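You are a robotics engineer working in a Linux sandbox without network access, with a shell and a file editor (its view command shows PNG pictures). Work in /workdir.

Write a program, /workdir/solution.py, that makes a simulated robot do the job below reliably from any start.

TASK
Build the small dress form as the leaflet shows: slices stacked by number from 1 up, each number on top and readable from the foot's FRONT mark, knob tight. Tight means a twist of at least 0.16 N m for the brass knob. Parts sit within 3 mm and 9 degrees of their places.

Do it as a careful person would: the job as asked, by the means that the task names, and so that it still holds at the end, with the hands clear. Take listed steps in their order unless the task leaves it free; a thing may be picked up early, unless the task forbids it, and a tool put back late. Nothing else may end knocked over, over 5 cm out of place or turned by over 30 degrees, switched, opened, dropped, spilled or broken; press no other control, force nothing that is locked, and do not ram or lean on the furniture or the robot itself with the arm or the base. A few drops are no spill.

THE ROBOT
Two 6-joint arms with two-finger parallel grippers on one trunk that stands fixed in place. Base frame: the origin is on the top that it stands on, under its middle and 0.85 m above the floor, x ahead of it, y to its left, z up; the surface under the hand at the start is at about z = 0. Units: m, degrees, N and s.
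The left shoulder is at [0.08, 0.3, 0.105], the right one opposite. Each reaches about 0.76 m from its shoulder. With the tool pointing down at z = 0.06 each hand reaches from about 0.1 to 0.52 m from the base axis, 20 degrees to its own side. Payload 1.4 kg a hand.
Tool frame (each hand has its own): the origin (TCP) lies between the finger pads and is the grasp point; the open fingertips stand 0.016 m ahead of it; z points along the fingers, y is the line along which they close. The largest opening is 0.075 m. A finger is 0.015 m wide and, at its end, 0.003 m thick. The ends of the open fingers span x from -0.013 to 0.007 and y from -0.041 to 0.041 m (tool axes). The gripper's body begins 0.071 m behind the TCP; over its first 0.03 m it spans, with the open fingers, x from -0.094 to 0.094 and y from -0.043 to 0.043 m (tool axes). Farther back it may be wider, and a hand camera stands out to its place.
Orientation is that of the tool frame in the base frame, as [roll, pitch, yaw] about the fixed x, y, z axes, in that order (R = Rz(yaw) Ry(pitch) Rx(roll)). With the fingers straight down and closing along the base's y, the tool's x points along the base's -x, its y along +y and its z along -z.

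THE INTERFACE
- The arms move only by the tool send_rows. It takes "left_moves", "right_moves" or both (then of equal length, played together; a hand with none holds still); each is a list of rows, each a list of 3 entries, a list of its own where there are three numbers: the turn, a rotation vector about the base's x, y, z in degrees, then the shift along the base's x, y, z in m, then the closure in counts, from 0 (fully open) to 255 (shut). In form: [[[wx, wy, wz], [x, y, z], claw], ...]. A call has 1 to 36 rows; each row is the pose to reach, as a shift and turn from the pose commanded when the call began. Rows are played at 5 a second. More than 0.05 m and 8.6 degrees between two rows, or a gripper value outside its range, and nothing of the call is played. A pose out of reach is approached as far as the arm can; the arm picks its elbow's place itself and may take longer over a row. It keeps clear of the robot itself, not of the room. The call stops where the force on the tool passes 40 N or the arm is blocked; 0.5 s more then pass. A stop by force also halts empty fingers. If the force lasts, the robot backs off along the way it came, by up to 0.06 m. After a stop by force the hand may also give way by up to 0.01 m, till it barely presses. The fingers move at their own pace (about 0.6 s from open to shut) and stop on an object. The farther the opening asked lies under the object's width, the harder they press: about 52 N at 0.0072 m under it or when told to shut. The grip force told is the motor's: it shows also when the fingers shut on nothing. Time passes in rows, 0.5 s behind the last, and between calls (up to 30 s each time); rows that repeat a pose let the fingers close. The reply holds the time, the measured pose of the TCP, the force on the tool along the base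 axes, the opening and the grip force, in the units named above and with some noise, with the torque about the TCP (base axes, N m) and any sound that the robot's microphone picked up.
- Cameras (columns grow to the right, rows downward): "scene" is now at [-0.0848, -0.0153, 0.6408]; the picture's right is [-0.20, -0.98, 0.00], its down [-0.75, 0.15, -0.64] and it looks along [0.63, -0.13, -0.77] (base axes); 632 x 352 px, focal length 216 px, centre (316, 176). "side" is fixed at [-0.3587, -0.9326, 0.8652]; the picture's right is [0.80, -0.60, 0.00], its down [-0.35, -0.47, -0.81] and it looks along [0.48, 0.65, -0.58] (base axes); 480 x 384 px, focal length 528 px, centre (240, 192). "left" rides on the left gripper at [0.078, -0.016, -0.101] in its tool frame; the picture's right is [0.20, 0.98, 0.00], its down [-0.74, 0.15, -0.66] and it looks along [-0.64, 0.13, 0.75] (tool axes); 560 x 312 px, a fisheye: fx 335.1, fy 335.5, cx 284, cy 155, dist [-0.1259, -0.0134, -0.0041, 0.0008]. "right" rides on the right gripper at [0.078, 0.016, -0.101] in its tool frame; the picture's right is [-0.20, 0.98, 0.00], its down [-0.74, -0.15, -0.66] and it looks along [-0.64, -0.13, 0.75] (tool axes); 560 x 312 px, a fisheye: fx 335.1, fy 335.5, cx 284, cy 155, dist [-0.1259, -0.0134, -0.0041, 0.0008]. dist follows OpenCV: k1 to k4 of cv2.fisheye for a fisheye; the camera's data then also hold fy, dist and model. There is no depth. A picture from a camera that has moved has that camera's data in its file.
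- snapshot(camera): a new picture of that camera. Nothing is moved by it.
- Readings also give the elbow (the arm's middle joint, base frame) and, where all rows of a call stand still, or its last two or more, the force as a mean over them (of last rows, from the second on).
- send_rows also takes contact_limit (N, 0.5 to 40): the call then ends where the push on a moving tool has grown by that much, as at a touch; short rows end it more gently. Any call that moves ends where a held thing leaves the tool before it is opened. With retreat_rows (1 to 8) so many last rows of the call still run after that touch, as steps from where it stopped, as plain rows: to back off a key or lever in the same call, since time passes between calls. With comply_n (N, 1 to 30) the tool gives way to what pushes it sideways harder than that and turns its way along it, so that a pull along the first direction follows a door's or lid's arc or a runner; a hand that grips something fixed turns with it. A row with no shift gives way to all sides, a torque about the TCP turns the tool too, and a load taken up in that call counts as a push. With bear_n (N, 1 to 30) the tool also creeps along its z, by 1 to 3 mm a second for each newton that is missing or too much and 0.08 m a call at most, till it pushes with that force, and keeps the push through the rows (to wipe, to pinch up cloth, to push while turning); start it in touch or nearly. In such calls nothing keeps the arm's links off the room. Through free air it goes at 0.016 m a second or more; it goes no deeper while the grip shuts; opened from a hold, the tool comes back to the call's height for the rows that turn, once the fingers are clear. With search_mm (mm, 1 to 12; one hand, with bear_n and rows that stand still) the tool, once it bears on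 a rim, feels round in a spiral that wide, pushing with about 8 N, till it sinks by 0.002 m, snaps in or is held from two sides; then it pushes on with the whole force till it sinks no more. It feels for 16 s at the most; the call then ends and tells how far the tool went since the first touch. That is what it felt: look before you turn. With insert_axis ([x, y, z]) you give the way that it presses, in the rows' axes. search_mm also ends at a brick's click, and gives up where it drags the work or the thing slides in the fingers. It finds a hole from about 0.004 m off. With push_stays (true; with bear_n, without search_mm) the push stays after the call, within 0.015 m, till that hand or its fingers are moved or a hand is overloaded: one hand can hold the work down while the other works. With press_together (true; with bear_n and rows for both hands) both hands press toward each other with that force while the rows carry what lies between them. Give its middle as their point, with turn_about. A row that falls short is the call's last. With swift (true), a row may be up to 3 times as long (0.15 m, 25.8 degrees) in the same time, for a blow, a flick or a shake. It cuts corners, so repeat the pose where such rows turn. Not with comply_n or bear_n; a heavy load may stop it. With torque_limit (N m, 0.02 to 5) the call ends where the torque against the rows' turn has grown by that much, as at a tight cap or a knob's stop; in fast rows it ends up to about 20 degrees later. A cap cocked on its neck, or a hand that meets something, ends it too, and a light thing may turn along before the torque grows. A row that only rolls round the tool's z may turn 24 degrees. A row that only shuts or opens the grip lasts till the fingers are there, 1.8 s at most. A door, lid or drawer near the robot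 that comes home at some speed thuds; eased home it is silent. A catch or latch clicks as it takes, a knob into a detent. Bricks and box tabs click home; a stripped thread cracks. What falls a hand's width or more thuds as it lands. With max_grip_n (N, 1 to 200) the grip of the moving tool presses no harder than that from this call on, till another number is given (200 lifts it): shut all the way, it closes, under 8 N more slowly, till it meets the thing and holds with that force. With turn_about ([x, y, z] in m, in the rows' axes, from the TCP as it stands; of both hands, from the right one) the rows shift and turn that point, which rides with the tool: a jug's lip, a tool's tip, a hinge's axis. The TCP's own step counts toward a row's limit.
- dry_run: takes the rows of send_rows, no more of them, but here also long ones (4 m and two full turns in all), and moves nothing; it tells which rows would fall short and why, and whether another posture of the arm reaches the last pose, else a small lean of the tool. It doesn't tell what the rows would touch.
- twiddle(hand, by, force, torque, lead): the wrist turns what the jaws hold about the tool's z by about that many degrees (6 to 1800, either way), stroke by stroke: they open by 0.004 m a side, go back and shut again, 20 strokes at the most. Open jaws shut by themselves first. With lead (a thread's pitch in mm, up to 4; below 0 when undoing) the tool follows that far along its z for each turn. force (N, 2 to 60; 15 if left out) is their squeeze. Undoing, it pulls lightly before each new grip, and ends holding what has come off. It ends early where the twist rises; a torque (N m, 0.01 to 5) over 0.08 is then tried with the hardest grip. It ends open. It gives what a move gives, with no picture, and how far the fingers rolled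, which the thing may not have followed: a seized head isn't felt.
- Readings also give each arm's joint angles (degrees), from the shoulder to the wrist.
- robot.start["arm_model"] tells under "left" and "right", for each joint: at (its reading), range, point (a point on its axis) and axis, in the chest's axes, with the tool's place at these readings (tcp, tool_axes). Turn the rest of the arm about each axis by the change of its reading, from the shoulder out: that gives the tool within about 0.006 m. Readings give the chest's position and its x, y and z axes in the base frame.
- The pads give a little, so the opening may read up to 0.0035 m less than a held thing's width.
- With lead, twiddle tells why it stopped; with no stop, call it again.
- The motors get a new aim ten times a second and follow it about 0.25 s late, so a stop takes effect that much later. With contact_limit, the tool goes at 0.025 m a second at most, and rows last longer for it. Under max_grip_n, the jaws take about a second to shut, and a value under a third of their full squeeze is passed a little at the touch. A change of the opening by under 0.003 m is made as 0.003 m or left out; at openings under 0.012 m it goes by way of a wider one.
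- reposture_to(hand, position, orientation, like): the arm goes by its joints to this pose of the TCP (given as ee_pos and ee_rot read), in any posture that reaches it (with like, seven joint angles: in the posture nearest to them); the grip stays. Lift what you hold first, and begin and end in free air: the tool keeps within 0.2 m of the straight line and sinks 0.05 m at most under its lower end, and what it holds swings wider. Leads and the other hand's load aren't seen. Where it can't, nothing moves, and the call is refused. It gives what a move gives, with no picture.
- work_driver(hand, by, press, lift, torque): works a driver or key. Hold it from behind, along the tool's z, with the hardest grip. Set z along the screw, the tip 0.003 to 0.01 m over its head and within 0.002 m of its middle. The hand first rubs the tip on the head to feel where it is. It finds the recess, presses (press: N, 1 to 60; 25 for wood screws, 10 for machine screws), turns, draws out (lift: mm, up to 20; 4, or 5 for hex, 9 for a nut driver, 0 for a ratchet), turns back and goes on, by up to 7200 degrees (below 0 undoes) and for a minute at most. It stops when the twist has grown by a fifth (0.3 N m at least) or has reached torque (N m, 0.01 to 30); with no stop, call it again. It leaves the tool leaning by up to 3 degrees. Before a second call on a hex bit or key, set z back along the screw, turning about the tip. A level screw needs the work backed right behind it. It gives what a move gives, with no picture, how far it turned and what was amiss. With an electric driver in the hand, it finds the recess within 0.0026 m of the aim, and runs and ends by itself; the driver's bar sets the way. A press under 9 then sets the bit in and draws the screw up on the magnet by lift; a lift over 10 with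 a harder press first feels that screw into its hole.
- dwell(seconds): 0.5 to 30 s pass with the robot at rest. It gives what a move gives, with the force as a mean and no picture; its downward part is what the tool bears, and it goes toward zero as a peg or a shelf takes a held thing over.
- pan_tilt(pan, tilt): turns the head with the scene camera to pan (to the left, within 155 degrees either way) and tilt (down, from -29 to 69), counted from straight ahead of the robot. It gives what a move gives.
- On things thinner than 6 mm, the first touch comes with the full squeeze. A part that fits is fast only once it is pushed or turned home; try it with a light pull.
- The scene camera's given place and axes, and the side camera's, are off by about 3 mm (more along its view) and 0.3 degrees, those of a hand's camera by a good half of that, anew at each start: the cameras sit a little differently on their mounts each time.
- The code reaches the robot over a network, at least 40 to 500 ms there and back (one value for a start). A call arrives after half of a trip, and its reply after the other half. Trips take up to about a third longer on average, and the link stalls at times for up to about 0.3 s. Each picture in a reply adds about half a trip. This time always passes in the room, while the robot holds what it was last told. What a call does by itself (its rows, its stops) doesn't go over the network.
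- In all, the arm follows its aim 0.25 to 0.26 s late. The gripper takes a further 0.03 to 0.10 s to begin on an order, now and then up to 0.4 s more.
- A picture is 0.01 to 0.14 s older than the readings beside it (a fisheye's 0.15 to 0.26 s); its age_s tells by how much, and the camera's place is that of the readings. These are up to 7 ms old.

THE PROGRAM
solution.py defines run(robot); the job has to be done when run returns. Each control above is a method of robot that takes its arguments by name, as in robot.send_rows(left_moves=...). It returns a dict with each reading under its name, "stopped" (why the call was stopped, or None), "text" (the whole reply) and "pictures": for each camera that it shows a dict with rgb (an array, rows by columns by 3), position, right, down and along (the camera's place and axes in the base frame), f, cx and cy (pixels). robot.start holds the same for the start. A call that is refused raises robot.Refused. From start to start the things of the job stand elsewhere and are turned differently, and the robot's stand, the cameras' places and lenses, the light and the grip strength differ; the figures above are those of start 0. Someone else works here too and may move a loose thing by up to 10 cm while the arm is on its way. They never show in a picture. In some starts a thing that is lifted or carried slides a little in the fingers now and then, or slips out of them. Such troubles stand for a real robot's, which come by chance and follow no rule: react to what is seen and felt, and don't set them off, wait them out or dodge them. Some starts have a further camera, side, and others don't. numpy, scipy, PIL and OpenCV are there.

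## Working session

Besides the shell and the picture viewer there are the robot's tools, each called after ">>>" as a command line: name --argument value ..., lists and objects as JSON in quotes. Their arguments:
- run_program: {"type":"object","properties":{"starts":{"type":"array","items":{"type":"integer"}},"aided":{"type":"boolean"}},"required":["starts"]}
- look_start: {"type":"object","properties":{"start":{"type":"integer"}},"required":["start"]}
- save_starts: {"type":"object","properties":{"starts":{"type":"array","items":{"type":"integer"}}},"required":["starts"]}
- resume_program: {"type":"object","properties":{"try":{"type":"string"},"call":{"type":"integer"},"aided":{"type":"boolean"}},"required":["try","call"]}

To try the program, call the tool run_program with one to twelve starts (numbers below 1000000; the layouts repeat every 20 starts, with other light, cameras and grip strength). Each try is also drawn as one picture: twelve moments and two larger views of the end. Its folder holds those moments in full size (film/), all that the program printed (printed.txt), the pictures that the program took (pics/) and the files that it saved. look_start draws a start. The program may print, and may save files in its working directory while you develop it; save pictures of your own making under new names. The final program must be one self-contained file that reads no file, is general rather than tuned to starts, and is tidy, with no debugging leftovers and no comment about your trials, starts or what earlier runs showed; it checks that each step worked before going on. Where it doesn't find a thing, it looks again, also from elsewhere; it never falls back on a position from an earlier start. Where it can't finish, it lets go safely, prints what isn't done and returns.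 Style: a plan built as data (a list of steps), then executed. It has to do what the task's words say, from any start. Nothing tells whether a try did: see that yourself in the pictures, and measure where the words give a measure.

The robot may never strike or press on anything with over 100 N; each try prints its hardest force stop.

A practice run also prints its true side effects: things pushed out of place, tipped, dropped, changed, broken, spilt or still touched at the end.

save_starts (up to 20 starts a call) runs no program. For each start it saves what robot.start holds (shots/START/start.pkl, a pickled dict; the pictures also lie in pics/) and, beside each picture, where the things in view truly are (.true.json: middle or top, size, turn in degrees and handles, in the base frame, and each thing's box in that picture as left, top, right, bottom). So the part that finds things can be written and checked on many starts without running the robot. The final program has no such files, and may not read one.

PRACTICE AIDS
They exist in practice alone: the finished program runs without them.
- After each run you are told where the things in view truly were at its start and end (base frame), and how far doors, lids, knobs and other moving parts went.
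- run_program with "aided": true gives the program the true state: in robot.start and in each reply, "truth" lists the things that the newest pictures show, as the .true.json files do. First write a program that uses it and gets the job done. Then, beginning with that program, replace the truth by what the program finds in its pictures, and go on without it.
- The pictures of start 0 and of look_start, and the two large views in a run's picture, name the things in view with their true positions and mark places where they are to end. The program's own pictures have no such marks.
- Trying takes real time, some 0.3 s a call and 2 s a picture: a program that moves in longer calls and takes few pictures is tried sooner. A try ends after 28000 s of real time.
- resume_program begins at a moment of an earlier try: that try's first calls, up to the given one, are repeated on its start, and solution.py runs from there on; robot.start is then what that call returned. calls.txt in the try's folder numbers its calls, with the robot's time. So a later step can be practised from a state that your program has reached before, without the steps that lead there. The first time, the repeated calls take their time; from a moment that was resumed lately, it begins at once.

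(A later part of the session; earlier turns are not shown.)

>>> run_program --starts '[120,121,122,125,126,127,131,134,135,136,137,138]' --aided true

```text
start 120: the program ran to its end; ended at 4530 s after 1440 calls; force stops 0; side effects: none; picture: runs/025_start120/film.png
truly, at the start (base frame, m): dress form foot middle [0.285, -0.02, 0.018], turned -90.0 degrees; square spine middle [0.39, -0.427, 0.142], turned -90.0 degrees; thick column middle [0.422, -0.221, 0.023], turned -108.0 degrees; oval hem plate middle [0.305, -0.347, 0.013], turned -90.0 degrees; plywood slice middle [0.294, 0.287, 0.014], turned -90.0 degrees; plywood slice middle [0.222, -0.414, 0.014], turned -90.0 degrees; plywood slice middle [0.377, 0.379, 0.014], turned -90.0 degrees; plywood slice middle [0.211, 0.185, 0.014], turned -90.0 degrees; plywood slice middle [0.222, -0.317, 0.014], turned -90.0 degrees; plywood slice middle [0.211, 0.274, 0.014], turned -90.0 degrees; plywood slice middle [0.294, 0.387, 0.014], turned -90.0 degrees; plywood slice middle [0.297, 0.164, 0.014], turned 94.0 degrees; plywood slice middle [0.222, -0.225, 0.014], turned -90.0 degrees; plywood slice middle [0.377, 0.188, 0.014], turned -90.0 degrees; plywood slice middle [0.305, -0.234, 0.014], turned -90.0 degrees; plywood slice middle [0.211, 0.373, 0.014], turned -90.0 degrees
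truly, at the end (base frame, m): dress form foot middle [0.286, -0.02, 0.018], turned -90.0 degrees; square spine middle [0.286, -0.019, 0.142], turned 0.0 degrees; thick column middle [0.286, -0.019, 0.051], turned 180.0 degrees; oval hem plate middle [0.286, -0.019, 0.07], turned 90.0 degrees; plywood slice middle [0.287, -0.019, 0.081], turned -90.0 degrees; plywood slice middle [0.288, -0.019, 0.093], turned -90.0 degrees; plywood slice middle [0.288, -0.019, 0.105], turned -90.0 degrees; plywood slice middle [0.287, -0.019, 0.116], turned -90.0 degrees; plywood slice middle [0.286, -0.019, 0.128], turned -90.0 degrees; plywood slice middle [0.286, -0.019, 0.14], turned -90.0 degrees; plywood slice middle [0.285, -0.019, 0.152], turned -90.0 degrees; plywood slice middle [0.284, -0.019, 0.164], turned -90.0 degrees; plywood slice middle [0.282, -0.018, 0.176], turned -90.0 degrees; plywood slice middle [0.284, -0.018, 0.188], turned -90.0 degrees; plywood slice middle [0.286, -0.018, 0.2], turned -90.0 degrees; plywood slice middle [0.287, -0.018, 0.212], turned -90.0 degrees

start 121: the program ran to its end; ended at 3977 s after 1383 calls; force stops 0; side effects: none; picture: runs/025_start121/film.png
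truly, at the start (base frame, m): dress form foot middle [0.27, -0.027, 0.018], turned -83.0 degrees; square spine middle [0.39, -0.427, 0.142], turned -90.0 degrees; thick column middle [0.39, -0.222, 0.023], turned -90.0 degrees; oval hem plate middle [0.305, -0.347, 0.013], turned -90.0 degrees; plywood slice middle [0.305, 0.289, 0.014], turned -90.0 degrees; plywood slice middle [0.222, -0.414, 0.014], turned -90.0 degrees; plywood slice middle [0.388, 0.38, 0.014], turned -90.0 degrees; plywood slice middle [0.222, 0.187, 0.014], turned -90.0 degrees; plywood slice middle [0.222, -0.317, 0.014], turned -90.0 degrees; plywood slice middle [0.205, 0.268, 0.014], turned -13.0 degrees; plywood slice middle [0.305, 0.389, 0.014], turned -90.0 degrees; plywood slice middle [0.305, 0.185, 0.014], turned -90.0 degrees; plywood slice middle [0.222, -0.225, 0.014], turned -90.0 degrees; plywood slice middle [0.388, 0.189, 0.014], turned -90.0 degrees; plywood slice middle [0.305, -0.234, 0.014], turned -90.0 degrees; plywood slice middle [0.222, 0.374, 0.014], turned -90.0 degrees
truly, at the end (base frame, m): dress form foot middle [0.185, -0.04, 0.018], turned -3.0 degrees; square spine middle [0.285, -0.075, 0.028], turned 176.0 degrees; thick column middle [0.16, -0.233, 0.016], turned -134.0 degrees; oval hem plate middle [0.264, -0.155, 0.032], turned 167.0 degrees; plywood slice middle [0.267, -0.144, 0.03], turned -12.0 degrees; plywood slice middle [0.27, -0.13, 0.029], turned -13.0 degrees; plywood slice middle [0.274, -0.117, 0.028], turned -14.0 degrees; plywood slice middle [0.278, -0.103, 0.028], turned -15.0 degrees; plywood slice middle [0.281, -0.09, 0.029], turned -15.0 degrees; plywood slice middle [0.285, -0.077, 0.028], turned -15.0 degrees; plywood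 slice middle [0.288, -0.065, 0.028], turned -15.0 degrees; plywood slice middle [0.291, -0.052, 0.029], turned -15.0 degrees; plywood slice middle [0.296, -0.036, 0.03], turned -15.0 degrees; plywood slice middle [0.299, -0.023, 0.028], turned -14.0 degrees; plywood slice middle [0.302, -0.009, 0.025], turned -15.0 degrees; plywood slice middle [0.305, 0.007, 0.023], turned -15.0 degrees

start 122: the program ran to its end; ended at 4100 s after 1375 calls; force stops 0; side effects: none; picture: runs/025_start122/film.png
truly, at the start (base frame, m): dress form foot middle [0.285, -0.02, 0.018], turned -90.0 degrees; square spine middle [0.39, -0.427, 0.142], turned -90.0 degrees; thick column middle [0.403, -0.197, 0.023], turned 99.0 degrees; oval hem plate middle [0.305, -0.347, 0.013], turned -90.0 degrees; plywood slice middle [0.305, 0.289, 0.014], turned -90.0 degrees; plywood slice middle [0.222, -0.414, 0.014], turned -90.0 degrees; plywood slice middle [0.406, 0.382, 0.014], turned 73.0 degrees; plywood slice middle [0.222, 0.187, 0.014], turned -90.0 degrees; plywood slice middle [0.222, -0.317, 0.014], turned -90.0 degrees; plywood slice middle [0.222, 0.276, 0.014], turned -90.0 degrees; plywood slice middle [0.305, 0.389, 0.014], turned -90.0 degrees; plywood slice middle [0.305, 0.185, 0.014], turned -90.0 degrees; plywood slice middle [0.222, -0.225, 0.014], turned -90.0 degrees; plywood slice middle [0.388, 0.189, 0.014], turned -90.0 degrees; plywood slice middle [0.305, -0.234, 0.014], turned -90.0 degrees; plywood slice middle [0.222, 0.374, 0.014], turned -90.0 degrees
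truly, at the end (base frame, m): dress form foot middle [0.285, -0.02, 0.018], turned -90.0 degrees; square spine middle [0.286, -0.02, 0.142], turned -1.0 degrees; thick column middle [0.285, -0.02, 0.051], turned -1.0 degrees; oval hem plate middle [0.286, -0.02, 0.07], turned 88.0 degrees; plywood slice middle [0.287, -0.02, 0.081], turned -92.0 degrees; plywood slice middle [0.288, -0.02, 0.093], turned -92.0 degrees; plywood slice middle [0.288, -0.02, 0.105], turned -92.0 degrees; plywood slice middle [0.287, -0.02, 0.116], turned -92.0 degrees; plywood slice middle [0.286, -0.02, 0.128], turned -92.0 degrees; plywood slice middle [0.286, -0.02, 0.14], turned -92.0 degrees; plywood slice middle [0.285, -0.02, 0.152], turned -92.0 degrees; plywood slice middle [0.284, -0.02, 0.164], turned -92.0 degrees; plywood slice middle [0.282, -0.02, 0.176], turned -92.0 degrees; plywood slice middle [0.284, -0.02, 0.188], turned -92.0 degrees; plywood slice middle [0.286, -0.02, 0.2], turned -92.0 degrees; plywood slice middle [0.287, -0.02, 0.212], turned -92.0 degrees

start 125: the program ran to its end; ended at 3068 s after 1099 calls; force stops 0; side effects: none; picture: runs/025_start125/film.png
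truly, at the start (base frame, m): dress form foot middle [0.274, -0.038, 0.018], turned -91.0 degrees; square spine middle [0.39, -0.427, 0.142], turned -90.0 degrees; thick column middle [0.398, -0.198, 0.023], turned -10.0 degrees; oval hem plate middle [0.305, -0.347, 0.013], turned -90.0 degrees; plywood slice middle [0.305, 0.289, 0.014], turned -90.0 degrees; plywood slice middle [0.222, -0.414, 0.014], turned -90.0 degrees; plywood slice middle [0.388, 0.38, 0.014], turned -90.0 degrees; plywood slice middle [0.222, 0.187, 0.014], turned -90.0 degrees; plywood slice middle [0.222, -0.317, 0.014], turned -90.0 degrees; plywood slice middle [0.222, 0.276, 0.014], turned -90.0 degrees; plywood slice middle [0.305, 0.389, 0.014], turned -90.0 degrees; plywood slice middle [0.305, 0.185, 0.014], turned -90.0 degrees; plywood slice middle [0.222, -0.225, 0.014], turned -90.0 degrees; plywood slice middle [0.388, 0.189, 0.014], turned -90.0 degrees; plywood slice middle [0.305, -0.234, 0.014], turned -90.0 degrees; plywood slice middle [0.222, 0.374, 0.014], turned -90.0 degrees
truly, at the end (base frame, m): dress form foot middle [0.274, -0.038, 0.018], turned -91.0 degrees; square spine middle [0.274, -0.036, 0.142], turned -1.0 degrees; thick column middle [0.274, -0.037, 0.051], turned -91.0 degrees; oval hem plate middle [0.274, -0.037, 0.07], turned 89.0 degrees; plywood slice middle [0.275, -0.037, 0.081], turned -91.0 degrees; plywood slice middle [0.276, -0.037, 0.093], turned -91.0 degrees; plywood slice middle [0.276, -0.036, 0.105], turned -91.0 degrees; plywood slice middle [0.275, -0.036, 0.116], turned -91.0 degrees; plywood slice middle [0.274, -0.036, 0.128], turned -90.0 degrees; plywood slice middle [0.274, -0.036, 0.14], turned -90.0 degrees;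 plywood slice middle [0.273, -0.036, 0.152], turned -91.0 degrees; plywood slice middle [0.272, -0.035, 0.164], turned -91.0 degrees; plywood slice middle [0.27, -0.035, 0.176], turned -91.0 degrees; plywood slice middle [0.272, -0.035, 0.188], turned -91.0 degrees; plywood slice middle [0.274, -0.035, 0.2], turned -91.0 degrees; plywood slice middle [0.275, -0.035, 0.212], turned -91.0 degrees

start 126: the program ran to its end; ended at 3712 s after 1204 calls; force stops 0; side effects: none; picture: runs/025_start126/film.png
truly, at the start (base frame, m): dress form foot middle [0.272, -0.023, 0.018], turned -91.0 degrees; square spine middle [0.39, -0.427, 0.142], turned -90.0 degrees; thick column middle [0.367, -0.229, 0.023], turned 131.0 degrees; oval hem plate middle [0.305, -0.347, 0.013], turned -90.0 degrees; plywood slice middle [0.305, 0.289, 0.014], turned -90.0 degrees; plywood slice middle [0.222, -0.414, 0.014], turned -90.0 degrees; plywood slice middle [0.4, 0.392, 0.014], turned -33.0 degrees; plywood slice middle [0.222, 0.187, 0.014], turned -90.0 degrees; plywood slice middle [0.222, -0.317, 0.014], turned -90.0 degrees; plywood slice middle [0.222, 0.276, 0.014], turned -90.0 degrees; plywood slice middle [0.305, 0.389, 0.014], turned -90.0 degrees; plywood slice middle [0.305, 0.185, 0.014], turned -90.0 degrees; plywood slice middle [0.222, -0.225, 0.014], turned -90.0 degrees; plywood slice middle [0.401, 0.171, 0.014], turned -31.0 degrees; plywood slice middle [0.305, -0.234, 0.014], turned -90.0 degrees; plywood slice middle [0.222, 0.374, 0.014], turned -90.0 degrees
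truly, at the end (base frame, m): dress form foot middle [0.272, -0.023, 0.018], turned -91.0 degrees; square spine middle [0.273, -0.021, 0.142], turned -1.0 degrees; thick column middle [0.272, -0.023, 0.051], turned -1.0 degrees; oval hem plate middle [0.272, -0.022, 0.07], turned 89.0 degrees; plywood slice middle [0.273, -0.022, 0.081], turned -91.0 degrees; plywood slice middle [0.274, -0.022, 0.093], turned -91.0 degrees; plywood slice middle [0.274, -0.022, 0.105], turned -91.0 degrees; plywood slice middle [0.273, -0.021, 0.116], turned -91.0 degrees; plywood slice middle [0.272, -0.021, 0.128], turned -91.0 degrees; plywood slice middle [0.272, -0.021, 0.14], turned -91.0 degrees; plywood slice middle [0.271, -0.021, 0.152], turned -91.0 degrees; plywood slice middle [0.27, -0.02, 0.164], turned -91.0 degrees; plywood slice middle [0.268, -0.02, 0.176], turned -91.0 degrees; plywood slice middle [0.271, -0.02, 0.188], turned -91.0 degrees; plywood slice middle [0.272, -0.02, 0.2], turned -91.0 degrees; plywood slice middle [0.274, -0.02, 0.212], turned -93.0 degrees

start 127: the program ran to its end; ended at 5133 s after 1930 calls; force stops 0; side effects: none; picture: runs/025_start127/film.png
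truly, at the start (base frame, m): dress form foot middle [0.272, -0.024, 0.018], turned -88.0 degrees; square spine middle [0.39, -0.427, 0.142], turned -90.0 degrees; thick column middle [0.438, -0.447, 0.02], turned 25.0 degrees; oval hem plate middle [0.305, -0.347, 0.013], turned -90.0 degrees; plywood slice middle [0.305, 0.289, 0.014], turned -90.0 degrees; plywood slice middle [0.222, -0.414, 0.014], turned -90.0 degrees; plywood slice middle [0.388, 0.38, 0.014], turned -90.0 degrees; plywood slice middle [0.222, 0.187, 0.014], turned -90.0 degrees; plywood slice middle [0.222, -0.317, 0.014], turned -90.0 degrees; plywood slice middle [0.222, 0.276, 0.014], turned -90.0 degrees; plywood slice middle [0.305, 0.389, 0.014], turned -90.0 degrees; plywood slice middle [0.305, 0.185, 0.014], turned -90.0 degrees; plywood slice middle [0.222, -0.225, 0.014], turned -90.0 degrees; plywood slice middle [0.388, 0.189, 0.014], turned -90.0 degrees; plywood slice middle [0.305, -0.234, 0.014], turned -90.0 degrees; plywood slice middle [0.222, 0.374, 0.014], turned -90.0 degrees
truly, at the end (base frame, m): dress form foot middle [0.272, -0.024, 0.018], turned -89.0 degrees; square spine middle [0.273, -0.024, 0.142], turned 1.0 degrees; thick column middle [0.273, -0.024, 0.051], turned -179.0 degrees; oval hem plate middle [0.273, -0.024, 0.07], turned 91.0 degrees; plywood slice middle [0.274, -0.024, 0.081], turned -89.0 degrees; plywood slice middle [0.275, -0.024, 0.093], turned -88.0 degrees; plywood slice middle [0.275, -0.024, 0.105], turned -89.0 degrees; plywood slice middle [0.274, -0.024, 0.116], turned -89.0 degrees; plywood slice middle [0.273, -0.024, 0.128], turned -89.0 degrees; plywood slice middle [0.273, -0.024, 0.14], turned -89.0 degrees; plywood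 slice middle [0.273, -0.024, 0.152], turned -90.0 degrees; plywood slice middle [0.272, -0.024, 0.164], turned -90.0 degrees; plywood slice middle [0.27, -0.024, 0.176], turned -90.0 degrees; plywood slice middle [0.272, -0.024, 0.188], turned -90.0 degrees; plywood slice middle [0.274, -0.024, 0.2], turned -89.0 degrees; plywood slice middle [0.275, -0.024, 0.212], turned -89.0 degrees

start 131: the program ran to its end; ended at 2957 s after 1049 calls; force stops 0; side effects: none; picture: runs/025_start131/film.png
truly, at the start (base frame, m): dress form foot middle [0.272, -0.027, 0.018], turned -91.0 degrees; square spine middle [0.39, -0.427, 0.142], turned -90.0 degrees; thick column middle [0.418, -0.214, 0.023], turned 136.0 degrees; oval hem plate middle [0.305, -0.347, 0.013], turned -90.0 degrees; plywood slice middle [0.305, 0.289, 0.014], turned -90.0 degrees; plywood slice middle [0.222, -0.414, 0.014], turned -90.0 degrees; plywood slice middle [0.388, 0.38, 0.014], turned -90.0 degrees; plywood slice middle [0.222, 0.187, 0.014], turned -90.0 degrees; plywood slice middle [0.222, -0.317, 0.014], turned -90.0 degrees; plywood slice middle [0.222, 0.276, 0.014], turned -90.0 degrees; plywood slice middle [0.305, 0.389, 0.014], turned -90.0 degrees; plywood slice middle [0.305, 0.185, 0.014], turned -90.0 degrees; plywood slice middle [0.222, -0.225, 0.014], turned -90.0 degrees; plywood slice middle [0.388, 0.189, 0.014], turned -90.0 degrees; plywood slice middle [0.305, -0.234, 0.014], turned -90.0 degrees; plywood slice middle [0.222, 0.374, 0.014], turned -90.0 degrees
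truly, at the end (base frame, m): dress form foot middle [0.272, -0.027, 0.018], turned -91.0 degrees; square spine middle [0.272, -0.024, 0.142], turned -1.0 degrees; thick column middle [0.272, -0.026, 0.051], turned -1.0 degrees; oval hem plate middle [0.272, -0.026, 0.07], turned 89.0 degrees; plywood slice middle [0.273, -0.026, 0.081], turned -91.0 degrees; plywood slice middle [0.274, -0.025, 0.093], turned -91.0 degrees; plywood slice middle [0.274, -0.025, 0.105], turned -91.0 degrees; plywood slice middle [0.273, -0.025, 0.116], turned -91.0 degrees; plywood slice middle [0.272, -0.025, 0.128], turned -91.0 degrees; plywood slice middle [0.272, -0.024, 0.14], turned -91.0 degrees; plywood slice middle [0.271, -0.024, 0.152], turned -91.0 degrees; plywood slice middle [0.27, -0.024, 0.164], turned -91.0 degrees; plywood slice middle [0.268, -0.023, 0.176], turned -91.0 degrees; plywood slice middle [0.27, -0.023, 0.188], turned -91.0 degrees; plywood slice middle [0.272, -0.023, 0.2], turned -91.0 degrees; plywood slice middle [0.273, -0.023, 0.212], turned -91.0 degrees

start 134: the program ran to its end; ended at 4354 s after 1401 calls; force stops 0; side effects: none; picture: runs/025_start134/film.png
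truly, at the start (base frame, m): dress form foot middle [0.285, -0.02, 0.018], turned -90.0 degrees; square spine middle [0.39, -0.427, 0.142], turned -90.0 degrees; thick column middle [0.412, -0.19, 0.023], turned -18.0 degrees; oval hem plate middle [0.305, -0.347, 0.013], turned -90.0 degrees; plywood slice middle [0.305, 0.289, 0.014], turned -90.0 degrees; plywood slice middle [0.222, -0.414, 0.014], turned -90.0 degrees; plywood slice middle [0.395, 0.388, 0.014], turned -162.0 degrees; plywood slice middle [0.222, 0.187, 0.014], turned -90.0 degrees; plywood slice middle [0.222, -0.317, 0.014], turned -90.0 degrees; plywood slice middle [0.222, 0.276, 0.014], turned -90.0 degrees; plywood slice middle [0.305, 0.389, 0.014], turned -90.0 degrees; plywood slice middle [0.305, 0.185, 0.014], turned -90.0 degrees; plywood slice middle [0.222, -0.225, 0.014], turned -90.0 degrees; plywood slice middle [0.388, 0.189, 0.014], turned -90.0 degrees; plywood slice middle [0.305, -0.234, 0.014], turned -90.0 degrees; plywood slice middle [0.213, 0.381, 0.014], turned -138.0 degrees
truly, at the end (base frame, m): dress form foot middle [0.285, -0.02, 0.018], turned -90.0 degrees; square spine middle [0.285, -0.02, 0.142], turned 0.0 degrees; thick column middle [0.285, -0.02, 0.051], turned -91.0 degrees; oval hem plate middle [0.285, -0.02, 0.07], turned 89.0 degrees; plywood slice middle [0.286, -0.02, 0.081], turned -91.0 degrees; plywood slice middle [0.287, -0.02, 0.093], turned -91.0 degrees; plywood slice middle [0.287, -0.02, 0.105], turned -91.0 degrees; plywood slice middle [0.286, -0.02, 0.116], turned -91.0 degrees; plywood slice middle [0.285, -0.02, 0.128], turned -91.0 degrees; plywood slice middle [0.285, -0.02, 0.14], turned -91.0 degrees; plywood slice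 middle [0.284, -0.02, 0.152], turned -91.0 degrees; plywood slice middle [0.283, -0.021, 0.164], turned -91.0 degrees; plywood slice middle [0.281, -0.02, 0.176], turned -91.0 degrees; plywood slice middle [0.283, -0.02, 0.188], turned -91.0 degrees; plywood slice middle [0.285, -0.021, 0.2], turned -91.0 degrees; plywood slice middle [0.286, -0.021, 0.212], turned -91.0 degrees

start 135: the program ran to its end; ended at 3706 s after 1192 calls; force stops 0; side effects: none; picture: runs/025_start135/film.png
truly, at the start (base frame, m): dress form foot middle [0.271, -0.03, 0.018], turned -84.0 degrees; square spine middle [0.39, -0.427, 0.142], turned -90.0 degrees; thick column middle [0.404, -0.211, 0.023], turned -123.0 degrees; oval hem plate middle [0.305, -0.347, 0.013], turned -90.0 degrees; plywood slice middle [0.305, 0.289, 0.014], turned -90.0 degrees; plywood slice middle [0.222, -0.414, 0.014], turned -90.0 degrees; plywood slice middle [0.388, 0.38, 0.014], turned -90.0 degrees; plywood slice middle [0.222, 0.187, 0.014], turned -90.0 degrees; plywood slice middle [0.222, -0.317, 0.014], turned -90.0 degrees; plywood slice middle [0.222, 0.276, 0.014], turned -90.0 degrees; plywood slice middle [0.305, 0.389, 0.014], turned -90.0 degrees; plywood slice middle [0.305, 0.185, 0.014], turned -90.0 degrees; plywood slice middle [0.222, -0.225, 0.014], turned -90.0 degrees; plywood slice middle [0.388, 0.189, 0.014], turned -90.0 degrees; plywood slice middle [0.305, -0.234, 0.014], turned -90.0 degrees; plywood slice middle [0.222, 0.374, 0.014], turned -90.0 degrees
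truly, at the end (base frame, m): dress form foot middle [0.271, -0.03, 0.018], turned -84.0 degrees; square spine middle [0.269, -0.027, 0.142], turned 6.0 degrees; thick column middle [0.27, -0.029, 0.051], turned -174.0 degrees; oval hem plate middle [0.27, -0.029, 0.07], turned 96.0 degrees; plywood slice middle [0.271, -0.028, 0.081], turned -84.0 degrees; plywood slice middle [0.272, -0.028, 0.093], turned -84.0 degrees; plywood slice middle [0.272, -0.028, 0.105], turned -84.0 degrees; plywood slice middle [0.271, -0.028, 0.116], turned -84.0 degrees; plywood slice middle [0.269, -0.028, 0.128], turned -84.0 degrees; plywood slice middle [0.269, -0.027, 0.14], turned -84.0 degrees; plywood slice middle [0.268, -0.027, 0.152], turned -85.0 degrees; plywood slice middle [0.267, -0.027, 0.164], turned -85.0 degrees; plywood slice middle [0.265, -0.027, 0.176], turned -85.0 degrees; plywood slice middle [0.267, -0.027, 0.188], turned -85.0 degrees; plywood slice middle [0.269, -0.026, 0.2], turned -85.0 degrees; plywood slice middle [0.27, -0.026, 0.212], turned -85.0 degrees

start 136: the program ran to its end; ended at 754 s after 253 calls; force stops 0; side effects: none; picture: runs/025_start136/film.png
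truly, at the start (base frame, m): dress form foot middle [0.276, -0.037, 0.018], turned -91.0 degrees; square spine middle [0.39, -0.427, 0.142], turned -90.0 degrees; thick column middle [0.346, -0.452, 0.023], turned 12.0 degrees; oval hem plate middle [0.305, -0.347, 0.013], turned -90.0 degrees; plywood slice middle [0.305, 0.289, 0.014], turned -90.0 degrees; plywood slice middle [0.222, -0.414, 0.014], turned -90.0 degrees; plywood slice middle [0.4, 0.38, 0.014], turned -10.0 degrees; plywood slice middle [0.222, 0.187, 0.014], turned -90.0 degrees; plywood slice middle [0.202, -0.325, 0.014], turned 0.0 degrees; plywood slice middle [0.222, 0.276, 0.014], turned -90.0 degrees; plywood slice middle [0.305, 0.389, 0.014], turned -90.0 degrees; plywood slice middle [0.305, 0.185, 0.014], turned -90.0 degrees; plywood slice middle [0.222, -0.225, 0.014], turned -90.0 degrees; plywood slice middle [0.388, 0.189, 0.014], turned -90.0 degrees; plywood slice middle [0.305, -0.234, 0.014], turned -90.0 degrees; plywood slice middle [0.212, 0.355, 0.014], turned 160.0 degrees
truly, at the end (base frame, m): dress form foot middle [0.276, -0.037, 0.018], turned -91.0 degrees; square spine middle [0.276, -0.037, 0.142], turned -1.0 degrees; thick column middle [0.358, -0.454, 0.023], turned 14.0 degrees; oval hem plate middle [0.312, -0.351, 0.013], turned -88.0 degrees; plywood slice middle [0.305, 0.289, 0.014], turned -90.0 degrees; plywood slice middle [0.232, -0.421, 0.014], turned -88.0 degrees; plywood slice middle [0.4, 0.38, 0.014], turned -10.0 degrees; plywood slice middle [0.222, 0.187, 0.014], turned -90.0 degrees; plywood slice middle [0.208, -0.333, 0.014], turned 3.0 degrees; plywood slice middle [0.222, 0.276, 0.014], turned -90.0 degrees; plywood slice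 middle [0.305, 0.389, 0.014], turned -90.0 degrees; plywood slice middle [0.305, 0.185, 0.014], turned -90.0 degrees; plywood slice middle [0.225, -0.232, 0.014], turned -88.0 degrees; plywood slice middle [0.388, 0.189, 0.014], turned -90.0 degrees; plywood slice middle [0.308, -0.238, 0.014], turned -88.0 degrees; plywood slice middle [0.212, 0.355, 0.014], turned 160.0 degrees

start 137: the program ran to its end; ended at 3888 s after 1598 calls; force stops 0; side effects: none; picture: runs/025_start137/film.png
truly, at the start (base frame, m): dress form foot middle [0.279, -0.033, 0.018], turned -86.0 degrees; square spine middle [0.39, -0.427, 0.142], turned -90.0 degrees; thick column middle [0.415, -0.195, 0.023], turned -151.0 degrees; oval hem plate middle [0.305, -0.347, 0.013], turned -90.0 degrees; plywood slice middle [0.305, 0.289, 0.014], turned -90.0 degrees; plywood slice middle [0.222, -0.414, 0.014], turned -90.0 degrees; plywood slice middle [0.388, 0.38, 0.014], turned -90.0 degrees; plywood slice middle [0.222, 0.187, 0.014], turned -90.0 degrees; plywood slice middle [0.222, -0.317, 0.014], turned -90.0 degrees; plywood slice middle [0.222, 0.276, 0.014], turned -90.0 degrees; plywood slice middle [0.305, 0.389, 0.014], turned -90.0 degrees; plywood slice middle [0.305, 0.185, 0.014], turned -90.0 degrees; plywood slice middle [0.222, -0.225, 0.014], turned -90.0 degrees; plywood slice middle [0.388, 0.189, 0.014], turned -90.0 degrees; plywood slice middle [0.305, -0.234, 0.014], turned -90.0 degrees; plywood slice middle [0.222, 0.374, 0.014], turned -90.0 degrees
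truly, at the end (base frame, m): dress form foot middle [0.279, -0.033, 0.018], turned -86.0 degrees; square spine middle [0.201, -0.042, 0.034], turned -75.0 degrees; thick column middle [0.477, 0.015, 0.015], turned 65.0 degrees; oval hem plate middle [0.395, 0.01, 0.005], turned 96.0 degrees; plywood slice middle [0.361, -0.021, 0.02], turned -86.0 degrees; plywood slice middle [0.362, -0.04, 0.032], turned -97.0 degrees; plywood slice middle [0.323, -0.138, 0.019], turned -74.0 degrees; plywood slice middle [0.231, -0.022, 0.024], turned -59.0 degrees; plywood slice middle [0.198, -0.04, 0.018], turned -69.0 degrees; plywood slice middle [0.184, -0.056, 0.016], turned -58.0 degrees; plywood slice middle [0.169, -0.084, 0.015], turned -53.0 degrees; plywood slice middle [0.138, -0.097, 0.015], turned -48.0 degrees; plywood slice middle [0.112, -0.127, 0.006], turned -27.0 degrees; plywood slice middle [0.144, 0.028, 0.031], turned -94.0 degrees; plywood slice middle [0.335, -0.239, 0.014], turned -92.0 degrees; plywood slice middle [0.222, 0.374, 0.014], turned -90.0 degrees

start 138: the program ran to its end; ended at 4184 s after 1468 calls; force stops 0; side effects: none; picture: runs/025_start138/film.png
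truly, at the start (base frame, m): dress form foot middle [0.285, -0.02, 0.018], turned -90.0 degrees; square spine middle [0.39, -0.427, 0.142], turned -90.0 degrees; thick column middle [0.439, -0.285, 0.02], turned 18.0 degrees; oval hem plate middle [0.305, -0.347, 0.013], turned -90.0 degrees; plywood slice middle [0.305, 0.289, 0.014], turned -90.0 degrees; plywood slice middle [0.222, -0.414, 0.014], turned -90.0 degrees; plywood slice middle [0.388, 0.38, 0.014], turned -90.0 degrees; plywood slice middle [0.222, 0.187, 0.014], turned -90.0 degrees; plywood slice middle [0.222, -0.317, 0.014], turned -90.0 degrees; plywood slice middle [0.222, 0.276, 0.014], turned -90.0 degrees; plywood slice middle [0.305, 0.389, 0.014], turned -90.0 degrees; plywood slice middle [0.305, 0.185, 0.014], turned -90.0 degrees; plywood slice middle [0.222, -0.225, 0.014], turned -90.0 degrees; plywood slice middle [0.401, 0.193, 0.014], turned -177.0 degrees; plywood slice middle [0.305, -0.234, 0.014], turned -90.0 degrees; plywood slice middle [0.222, 0.374, 0.014], turned -90.0 degrees
truly, at the end (base frame, m): dress form foot middle [0.285, -0.02, 0.018], turned -90.0 degrees; square spine middle [0.285, -0.019, 0.142], turned 0.0 degrees; thick column middle [0.285, -0.019, 0.051], turned -90.0 degrees; oval hem plate middle [0.285, -0.019, 0.07], turned 90.0 degrees; plywood slice middle [0.286, -0.019, 0.081], turned -90.0 degrees; plywood slice middle [0.287, -0.019, 0.093], turned -90.0 degrees; plywood slice middle [0.287, -0.019, 0.105], turned -90.0 degrees; plywood slice middle [0.286, -0.019, 0.116], turned -90.0 degrees; plywood slice middle [0.285, -0.019, 0.128], turned -90.0 degrees; plywood slice middle [0.285, -0.019, 0.14], turned -90.0 degrees; plywood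 slice middle [0.284, -0.019, 0.152], turned -90.0 degrees; plywood slice middle [0.283, -0.019, 0.164], turned -90.0 degrees; plywood slice middle [0.281, -0.019, 0.176], turned -90.0 degrees; plywood slice middle [0.283, -0.019, 0.188], turned -90.0 degrees; plywood slice middle [0.285, -0.019, 0.2], turned -90.0 degrees; plywood slice middle [0.286, -0.019, 0.212], turned -90.0 degrees
```

>>> resume_program --try "024_start102" --call 1253 --aided true

```text
start 102: the program ran to its end; ended at 4167 s after 232 calls; force stops 0; side effects: none; picture: runs/026_start102/film.png
truly, at the start (base frame, m): dress form foot middle [0.285, -0.02, 0.018], turned -90.0 degrees; square spine middle [0.39, -0.427, 0.142], turned -90.0 degrees; thick column middle [0.403, -0.197, 0.023], turned 99.0 degrees; oval hem plate middle [0.305, -0.347, 0.013], turned -90.0 degrees; plywood slice middle [0.305, 0.289, 0.014], turned -90.0 degrees; plywood slice middle [0.222, -0.414, 0.014], turned -90.0 degrees; plywood slice middle [0.406, 0.382, 0.014], turned 73.0 degrees; plywood slice middle [0.222, 0.187, 0.014], turned -90.0 degrees; plywood slice middle [0.222, -0.317, 0.014], turned -90.0 degrees; plywood slice middle [0.222, 0.276, 0.014], turned -90.0 degrees; plywood slice middle [0.305, 0.389, 0.014], turned -90.0 degrees; plywood slice middle [0.305, 0.185, 0.014], turned -90.0 degrees; plywood slice middle [0.222, -0.225, 0.014], turned -90.0 degrees; plywood slice middle [0.388, 0.189, 0.014], turned -90.0 degrees; plywood slice middle [0.305, -0.234, 0.014], turned -90.0 degrees; plywood slice middle [0.222, 0.374, 0.014], turned -90.0 degrees
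truly, at the end (base frame, m): dress form foot middle [0.285, -0.02, 0.018], turned -90.0 degrees; square spine middle [0.287, -0.02, 0.142], turned 0.0 degrees; thick column middle [0.286, -0.02, 0.051], turned 0.0 degrees; oval hem plate middle [0.286, -0.02, 0.07], turned 90.0 degrees; plywood slice middle [0.287, -0.02, 0.081], turned -90.0 degrees; plywood slice middle [0.288, -0.02, 0.093], turned -90.0 degrees; plywood slice middle [0.288, -0.02, 0.105], turned -90.0 degrees; plywood slice middle [0.288, -0.02, 0.116], turned -90.0 degrees; plywood slice middle [0.287, -0.02, 0.128], turned -90.0 degrees; plywood slice middle [0.287, -0.02, 0.14], turned -90.0 degrees; plywood slice middle [0.286, -0.02, 0.152], turned -90.0 degrees; plywood slice middle [0.285, -0.02, 0.164], turned -90.0 degrees; plywood slice middle [0.283, -0.02, 0.176], turned -90.0 degrees; plywood slice middle [0.286, -0.02, 0.188], turned -90.0 degrees; plywood slice middle [0.288, -0.02, 0.2], turned -90.0 degrees; plywood slice middle [0.289, -0.02, 0.212], turned -90.0 degrees
```

```bash
cd /workdir; for s in 120 121 122 125 126 127 131 134 135 136 137 138; do echo "== $s"; grep -h "TROUBLE\|GAVE UP\|DONE\|Error\|!! " runs/025_start$s/out.txt | grep -v "torque" | cut -c1-170 | head -24; done
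```

```text
== 120
TROUBLE #1358 the form leans
TROUBLE #1381 the right hand cannot reach
TROUBLE #1417 the fingers missed the knob
TROUBLE #1435 the fingers missed the knob
GAVE UP
== 121
   !! note 933 the left forearm leant on something, up to 10 N : 
   !! note 934 the left forearm leant on something, up to 10 N : 
   !! note 935 the left forearm leant on something, up to 11 N : 
   !! note 936 the left forearm leant on something, up to 10 N : 
   !! note 937 the left forearm leant on something, up to 5 N : 
   !! note 938 the left forearm leant on something, up to 5 N : 
   !! note 939 the left forearm leant on something, up to 6 N : 
   !! stop 981 stopped in row 27 (right hand): the arm was blocked (forearm on something outside); the commanded pose is now the measured one
   !! note 981 the right forearm leant on something, up to 22 N : 
   !! note 981 stops so far : 1
   !! note 981 stopped in row 27 (right hand) : the arm was blocked (forearm on something outside); the commanded pose is now the measured one
TROUBLE #981 the right arm was stopped
   !! note 983 the right forearm leant on something, up to 8 N : 
   !! note 983 stops so far : 1
   !! note 984 the right forearm leant on something, up to 7 N : 
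   !! note 984 stops so far : 1
   !! note 985 the right forearm leant on something, up to 7 N : 
   !! note 985 stops so far : 1
   !! note 986 stops so far : 1
   !! note 988 stops so far : 1
   !! note 989 stops so far : 1
   !! note 990 stops so far : 1
   !! note 991 stops so far : 1
   !! note 993 stops so far : 1
== 122
TROUBLE #1020 the neck stuck on the spine
DONE 4099.3
== 125
   !! note 446 the left forearm leant on something, up to 5 N : 
TROUBLE #1093 the right hand cannot reach
ValueError: cannot convert float NaN to integer
== 126
   !! stop 926 stopped in row 12 (left hand): the held thing left the tool; the commanded pose is now the measured one
   !! note 926 heard : thud
   !! note 926 stopped in row 12 (left hand) : the held thing left the tool; the commanded pose is now the measured one
TROUBLE #926 the left arm was stopped
TROUBLE #1047 the slice 13 could not be laid out
TROUBLE #1123 the slice 13 could not be laid out
TROUBLE #1200 the slice 13 could not be laid out
GAVE UP
== 127
TROUBLE #360 the column was not found
TROUBLE #487 the column was not found
TROUBLE #612 the column was not found
   !! stop 1381 stopped in row 6 (left hand): the held thing left the tool; the commanded pose is now the measured one
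   !! note 1381 stopped in row 6 (left hand) : the held thing left the tool; the commanded pose is now the measured one
TROUBLE #1381 the left arm was stopped
TROUBLE #1915 the form leans
DONE 5132.8
== 131
   !! stop 160 stopped in row 6 (right hand): the held thing left the tool; the commanded pose is now the measured one
   !! note 160 stopped in row 6 (right hand) : the held thing left the tool; the commanded pose is now the measured one
TROUBLE #160 the right arm was stopped
TROUBLE #999 the fingers did not get around the neck
TROUBLE #1014 the fingers did not get around the neck
TROUBLE #1029 the fingers did not get around the neck
TROUBLE #1044 the fingers did not get around the neck
GAVE UP
== 134
   !! stop 1069 stopped in row 14 (right hand): the held thing left the tool; the commanded pose is now the measured one
   !! note 1069 heard : thud
   !! note 1069 stopped in row 14 (right hand) : the held thing left the tool; the commanded pose is now the measured one
TROUBLE #1069 the right arm was stopped
DONE 4353.2
== 135
TROUBLE #754 the fingers missed the slice 9
TROUBLE #1186 the right hand cannot reach
ValueError: cannot convert float NaN to integer
== 136
TROUBLE #178 the fingers did not get around the column
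TROUBLE #195 the fingers did not get around the column
TROUBLE #212 the fingers did not get around the column
TROUBLE #248 the fingers did not get around the column
GAVE UP
== 137
TROUBLE #1095 the knob was not found
TROUBLE #1225 the knob was not found
TROUBLE #1353 the knob was not found
TROUBLE #1594 the knob was not found
GAVE UP
== 138
TROUBLE #1349 the form leans
TROUBLE #1427 the form leans
TROUBLE #1444 the fingers missed the knob
TROUBLE #1463 the fingers missed the knob
GAVE UP
```

```bash
cd /workdir; grep -v "truth  square" runs/026_start102/out.txt | sed 's/truth  dress form//' | cut -c1-150
```

```text
#1260    trim [-1.06  0.89  0.44]
#1261    trim [ 1.28 -0.79 -0.53]
    foot [0.285, -0.02, 0.018] -90.0 0
#1265 stroke 0 swing -79.5 [-0.06, -0.07, 0.11] [0.0, -3.5, -0.9] 0.029 58.5
    foot [0.285, -0.02, 0.018] -90.0 0
#1269    trim [ 0.48 -0.4  -1.34]
#1272 stroke 1 swing -79.3 [-0.02, -0.06, 0.09] [0.2, -3.6, 0.5] 0.0284 57.8
    foot [0.285, -0.02, 0.018] -90.0 0
#1278 stroke 2 swing -79.5 [-0.03, -0.06, 0.07] [1.2, -3.3, 0.0] 0.0283 58.2
    foot [0.285, -0.02, 0.018] -90.0 0
#1282    trim [ 0.14 -0.61  1.39]
#1283    trim [ 0.19  0.93 -1.37]
#1286 stroke 3 swing -79.5 [0.05, -0.05, 0.11] [0.5, -4.0, -0.2] 0.029 57.3
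    foot [0.285, -0.02, 0.018] -90.0 0
#1292 stroke 4 swing -79.2 [0.02, -0.02, 0.09] [-0.1, -2.9, -0.3] 0.0286 58.2
    foot [0.285, -0.02, 0.018] -90.0 0
#1298 stroke 5 swing -79.3 [-0.02, -0.07, 0.08] [0.5, -1.9, -0.2] 0.0283 58.0
    foot [0.285, -0.02, 0.018] -90.0 0
#1304 stroke 6 swing -79.0 [-0.02, 0.03, 0.08] [0.9, -3.4, 0.0] 0.0286 57.7
    foot [0.285, -0.02, 0.018] -90.0 0
#1310 stroke 7 swing -79.2 [-0.09, -0.01, 0.08] [0.1, -3.5, 0.3] 0.029 58.5
    foot [0.285, -0.02, 0.018] -90.0 0
#1314    trim [-1.42  0.1   0.15]
#1315    trim [ 0.37 -0.68  1.7 ]
#1318 stroke 8 swing -79.4 [-0.03, -0.08, 0.1] [1.0, -3.7, -0.3] 0.0284 57.7
    foot [0.285, -0.02, 0.018] -90.0 0
#1324 stroke 9 swing -79.3 [-0.08, -0.02, 0.05] [-0.4, -1.7, -1.5] 0.0283 57.8
    foot [0.285, -0.02, 0.018] -90.0 0
#1330 stroke 10 swing -79.5 [-0.03, -0.02, 0.08] [-1.1, -3.0, -0.1] 0.029 57.7
    foot [0.285, -0.02, 0.018] -90.0 0
#1334    trim [ 0.39  1.12 -1.01]
#1335    trim [ 1.05  0.34 -2.06]
#1338 stroke 11 swing -79.6 [-0.01, -0.05, 0.12] [-0.2, -3.9, -0.5] 0.0284 57.7
    foot [0.285, -0.02, 0.018] -90.0 0
#1342    trim [-1.91 -0.44  2.04]
#1345 stroke 12 swing -79.0 [-0.04, 0.07, 0.11] [-0.4, -3.3, -0.4] 0.0284 58.3
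    foot [0.285, -0.02, 0.018] -90.0 0
#1349    trim [ 1.54 -0.   -1.21]
#1352 stroke 13 swing -79.4 [0.03, -0.07, 0.1] [-0.4, -3.4, 0.1] 0.0288 58.0
    foot [0.285, -0.02, 0.018] -90.0 0
#1358 stroke 14 swing -79.2 [-0.06, -0.03, 0.1] [0.3, -2.3, -0.2] 0.029 58.1
    foot [0.285, -0.02, 0.018] -90.0 0
#1364 stroke 15 swing -79.5 [-0.01, -0.05, 0.08] [-0.8, -2.7, -0.3] 0.0283 58.2
    foot [0.285, -0.02, 0.018] -90.0 0
#1370 stroke 16 swing -79.2 [-0.07, 0.09, 0.07] [-0.6, -2.5, -0.1] 0.0283 57.8
    foot [0.285, -0.02, 0.018] -90.0 0
#1376 stroke 17 swing -79.4 [0.0, -0.1, 0.08] [0.4, -2.8, 0.6] 0.029 57.9
    foot [0.285, -0.02, 0.018] -90.0 0
#1380    trim [-0.84  0.13  1.23]
#1381    trim [ 0.27 -0.15 -2.02]
#1384 stroke 18 swing -79.4 [0.0, -0.11, 0.08] [-0.7, -2.6, 0.9] 0.0284 58.2
    foot [0.285, -0.02, 0.018] -90.0 0
#1388    trim [-0.71 -0.2   1.64]
#1391 stroke 19 swing -79.1 [-0.02, -0.08, 0.11] [0.2, -3.2, 0.7] 0.0284 57.8
    foot [0.285, -0.02, 0.018] -90.0 0
#1397 stroke 20 swing -79.0 [-0.12, 0.04, 0.07] [-0.3, -3.1, -0.5] 0.029 57.8
    foot [0.285, -0.02, 0.018] -90.0 0
#1401    trim [ 1.78 -0.44 -0.1 ]
#1402    trim [-0.29  1.18 -1.78]
#1405 stroke 21 swing -79.3 [-0.02, 0.0, 0.1] [-0.4, -2.9, 0.7] 0.029 58.0
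    foot [0.285, -0.02, 0.018] -90.0 0
#1409    trim [-0.69 -0.83  2.76]
#1412 stroke 22 swing -79.3 [-0.03, 0.02, 0.06] [-0.5, -3.7, -0.4] 0.0283 58.0
    foot [0.285, -0.02, 0.018] -90.0 0
#1416    trim [ 0.8   0.58 -1.06]
#1417    trim [ 1.06 -0.14 -1.1 ]
#1420 stroke 23 swing -79.6 [0.06, -0.12, 0.07] [0.1, -3.2, 0.8] 0.0283 57.9
    foot [0.285, -0.02, 0.018] -90.0 0
#1424    trim [-1.59  0.12  1.48]
#1427 stroke 24 swing -79.5 [-0.04, -0.13, 0.08] [0.0, -3.2, 0.3] 0.029 58.4
    foot [0.285, -0.02, 0.018] -90.0 0
#1433 stroke 25 swing -79.2 [-0.05, -0.05, 0.07] [-0.9, -1.4, -0.2] 0.0284 57.5
    foot [0.285, -0.02, 0.018] -90.0 0
#1437    trim [ 1.05 -1.23  0.41]
#1440 stroke 26 swing -79.3 [-0.04, 0.04, 0.1] [-0.5, -2.8, -0.7] 0.0284 58.1
    foot [0.285, -0.02, 0.018] -90.0 0
#1444    trim [-1.56  0.71 -1.29]
#1445    trim [ 0.04 -0.44  1.78]
   !! stop 1448 stopped in row 22 (right hand): the torque grew by the amount asked; the commanded pose is now the measured one
   !! note 1448 stopped in row 22 (right hand) : the torque grew by the amount asked; the commanded pose is now the measured one
#1448 stopped 27 swing -59.8 [0.0, 0.0, -0.01] [0.4, 0.9, 1.3] 0.0286 58.6
#1449 wring 0.2 twist 0.58 swing -59.5 [0.02, -0.05, 0.05] [-0.7, 0.3, -0.7] 0.0286 58.2
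#1450 wring 0.2 twist 0.36 swing -59.1 [0.02, -0.02, 0.1] [0.4, 0.5, -0.5] 0.0286 58.7
#1451 wring 0.2 twist 0.44 swing -58.8 [0.07, -0.08, 0.04] [-0.4, -0.5, -0.6] 0.0286 58.2
    foot [0.285, -0.02, 0.018] -90.0 0
#1455    trim [-2.11  0.96  1.18]
    foot [0.285, -0.02, 0.018] -90.0 0
#1459 wring 0.15 twist 0.59 swing 0.4 [0.04, -0.04, 0.04] [-1.5, -0.6, 0.2] 0.0283 58.1
#1460 wring 0.15 twist 0.67 swing 0.4 [0.05, -0.12, 0.06] [-0.1, 1.2, 0.5] 0.0283 58.1
#1461 wring 0.15 twist 0.76 swing 0.6 [0.04, -0.11, 0.0] [-1.2, 0.2, -0.7] 0.0283 57.8
#1462 wring 0.15 twist 1.51 swing 0.8 [0.08, -0.15, -0.04] [-0.5, -0.1, 0.3] 0.0283 57.7
    foot [0.285, -0.02, 0.018] -90.0 0
#1464 wring 0.2 twist 0.16 swing 0.8 [0.03, -0.16, -0.04] [-0.6, 0.1, -0.3] 0.0283 58.2
#1465 wring 0.2 twist 0.53 swing 0.9 [0.06, -0.16, -0.09] [-0.5, 1.0, 0.4] 0.0283 58.3
#1466 wring 0.2 twist 0.48 swing 0.9 [0.09, -0.24, -0.02] [-1.1, 0.8, -0.4] 0.0283 58.0
#1467 wring 0.2 twist 0.48 swing 1.1 [0.14, -0.24, -0.08] [-1.6, 0.3, 0.7] 0.0283 58.1
    foot [0.285, -0.02, 0.018] -90.0 0
#1469 wring 0.25 twist 1.11 swing 1.0 [0.08, -0.24, -0.05] [-1.6, -0.1, -1.6] 0.0283 58.2
#1470 wring 0.25 twist 0.80 swing 1.0 [0.12, -0.28, -0.05] [-2.6, -0.3, -0.3] 0.0283 58.3
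#1471 wring 0.25 twist 1.13 swing 1.0 [0.1, -0.26, -0.11] [0.1, 1.2, 1.6] 0.0283 57.9
#1472 wring 0.25 twist 0.64 swing 1.1 [0.14, -0.25, -0.13] [-0.1, 0.9, 1.0] 0.0283 58.3
    foot [0.285, -0.02, 0.018] -90.0 0
#1474 wring 0.3 twist 1.38 swing 1.1 [0.12, -0.26, -0.1] [-1.5, 0.0, 0.7] 0.0283 57.7
#1475 wring 0.3 twist 1.63 swing 1.1 [0.11, -0.27, -0.12] [-0.6, 0.2, 0.2] 0.0283 58.0
#1476 wring 0.3 twist 1.13 swing 1.2 [0.12, -0.32, -0.07] [-1.7, -0.1, 0.0] 0.0283 57.8
#1477 wring 0.3 twist 1.17 swing 1.2 [0.13, -0.31, -0.06] [-1.7, 0.7, -0.5] 0.0283 58.5
    foot [0.285, -0.02, 0.018] -90.0 1
#1479 wring 0.4 twist 0.64 swing 1.1 [0.1, -0.32, -0.04] [-1.3, 0.3, 0.4] 0.0283 57.9
#1480 wring 0.4 twist 0.27 swing 1.0 [0.08, -0.31, -0.06] [-0.5, 0.5, 0.0] 0.0283 58.0
#1481 wring 0.4 twist 0.73 swing 1.0 [0.13, -0.28, -0.06] [-2.4, 0.2, 0.1] 0.0283 58.5
#1482 wring 0.4 twist 0.14 swing 0.9 [0.14, -0.29, -0.01] [-1.1, 0.2, 0.4] 0.0283 58.2
    foot [0.285, -0.02, 0.018] -90.0 1
Traceback (most recent call last):
  File "solution.py", line 1689, in run
    try: f(robot)
         ~^^^^^^^
  File "solution.py", line 1772, in run
    if robot.start['time'] > 100: return experiment(robot)
                                         ~~~~~~~~~~^^^^^^^
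  File "solution.py", line 1759, in experiment
    B.pinch(); y0 = look(); probe([.15, .2, .25, .3, .4], 4, 8); B.let_go(); B.withdraw()
                                                                             ~~~~~~~~~~^^
  File "solution.py", line 1350, in withdraw
    self.back_off(self.hand)
    ~~~~~~~~~~~~~^^^^^^^^^^^
  File "solution.py", line 1147, in back_off
    arm.move(*way_out, step=0.012)
    ~~~~~~~~^^^^^^^^^^^^^^^^^^^^^^
  File "solution.py", line 364, in move
    self.follow(self.line(p, R, step), settle)
                ~~~~~~~~~^^^^^^^^^^^^
  File "solution.py", line 339, in line
    raise Trouble("the %s hand cannot reach" % self.name)
<run_path>.Trouble: the right hand cannot reach
```

```bash
cd /workdir; for d in runs/025_start* runs/026_start102; do echo $d $(stat -c %y $d/out.txt | cut -c12-19) $(stat -c %y $d/film.png | cut -c12-19) $(stat -c %y $d/state0* 2>/dev/null | sort | head -1 | cut -c12-19) $(stat -c %y $d/solution.py | cut -c12-19) $(stat -c %w $d | cut -c12-19); done; for d in runs/024_start*; do echo $d $(stat -c %y $d/out.txt | cut -c12-19) $(stat -c %w $d | cut -c12-19) $(tail -1 $d/calls.txt); done
```

```text
runs/025_start120 04:37:16 00:00:00 01:56:39 01:54:24 01:54:24
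runs/025_start121 03:18:00 00:00:00 01:56:24 01:54:04 01:54:04
runs/025_start122 04:21:04 00:00:00 01:57:13 01:54:57 01:54:57
runs/025_start125 03:03:05 00:00:00 01:57:15 01:55:02 01:55:02
runs/025_start126 03:04:57 00:00:00 01:56:22 01:54:04 01:54:04
runs/025_start127 04:43:23 00:00:00 01:57:06 01:54:58 01:54:58
runs/025_start131 02:58:07 00:00:00 01:57:13 01:55:01 01:55:01
runs/025_start134 04:16:33 00:00:00 01:56:35 01:54:24 01:54:24
runs/025_start135 03:10:08 00:00:00 01:56:47 01:54:26 01:54:26
runs/025_start136 02:09:10 00:00:00 01:56:55 01:54:26 01:54:26
runs/025_start137 03:05:42 00:00:00 01:56:17 01:54:04 01:54:04
runs/025_start138 04:24:26 00:00:00 01:56:03 01:54:03 01:54:03
runs/026_start102 06:52:16 00:00:00 04:46:04 04:46:04
runs/024_start102 01:09:23 23:57:52 1253 3345.5 s send_rows
runs/024_start103 00:58:29 23:58:16 1126 3164.3 s send_rows
runs/024_start104 00:17:39 23:57:52 480 1139.8 s send_rows
runs/024_start107 00:07:05 23:57:52 206 518.3 s send_rows
runs/024_start109 00:42:21 23:58:15 866 2192.9 s send_rows
runs/024_start116 00:07:24 23:57:52 200 522.3 s send_rows
runs/024_start118 01:02:18 23:58:16 1223 3285.0 s send_rows
runs/024_start13 00:17:20 23:58:16 363 1008.8 s send_rows
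```

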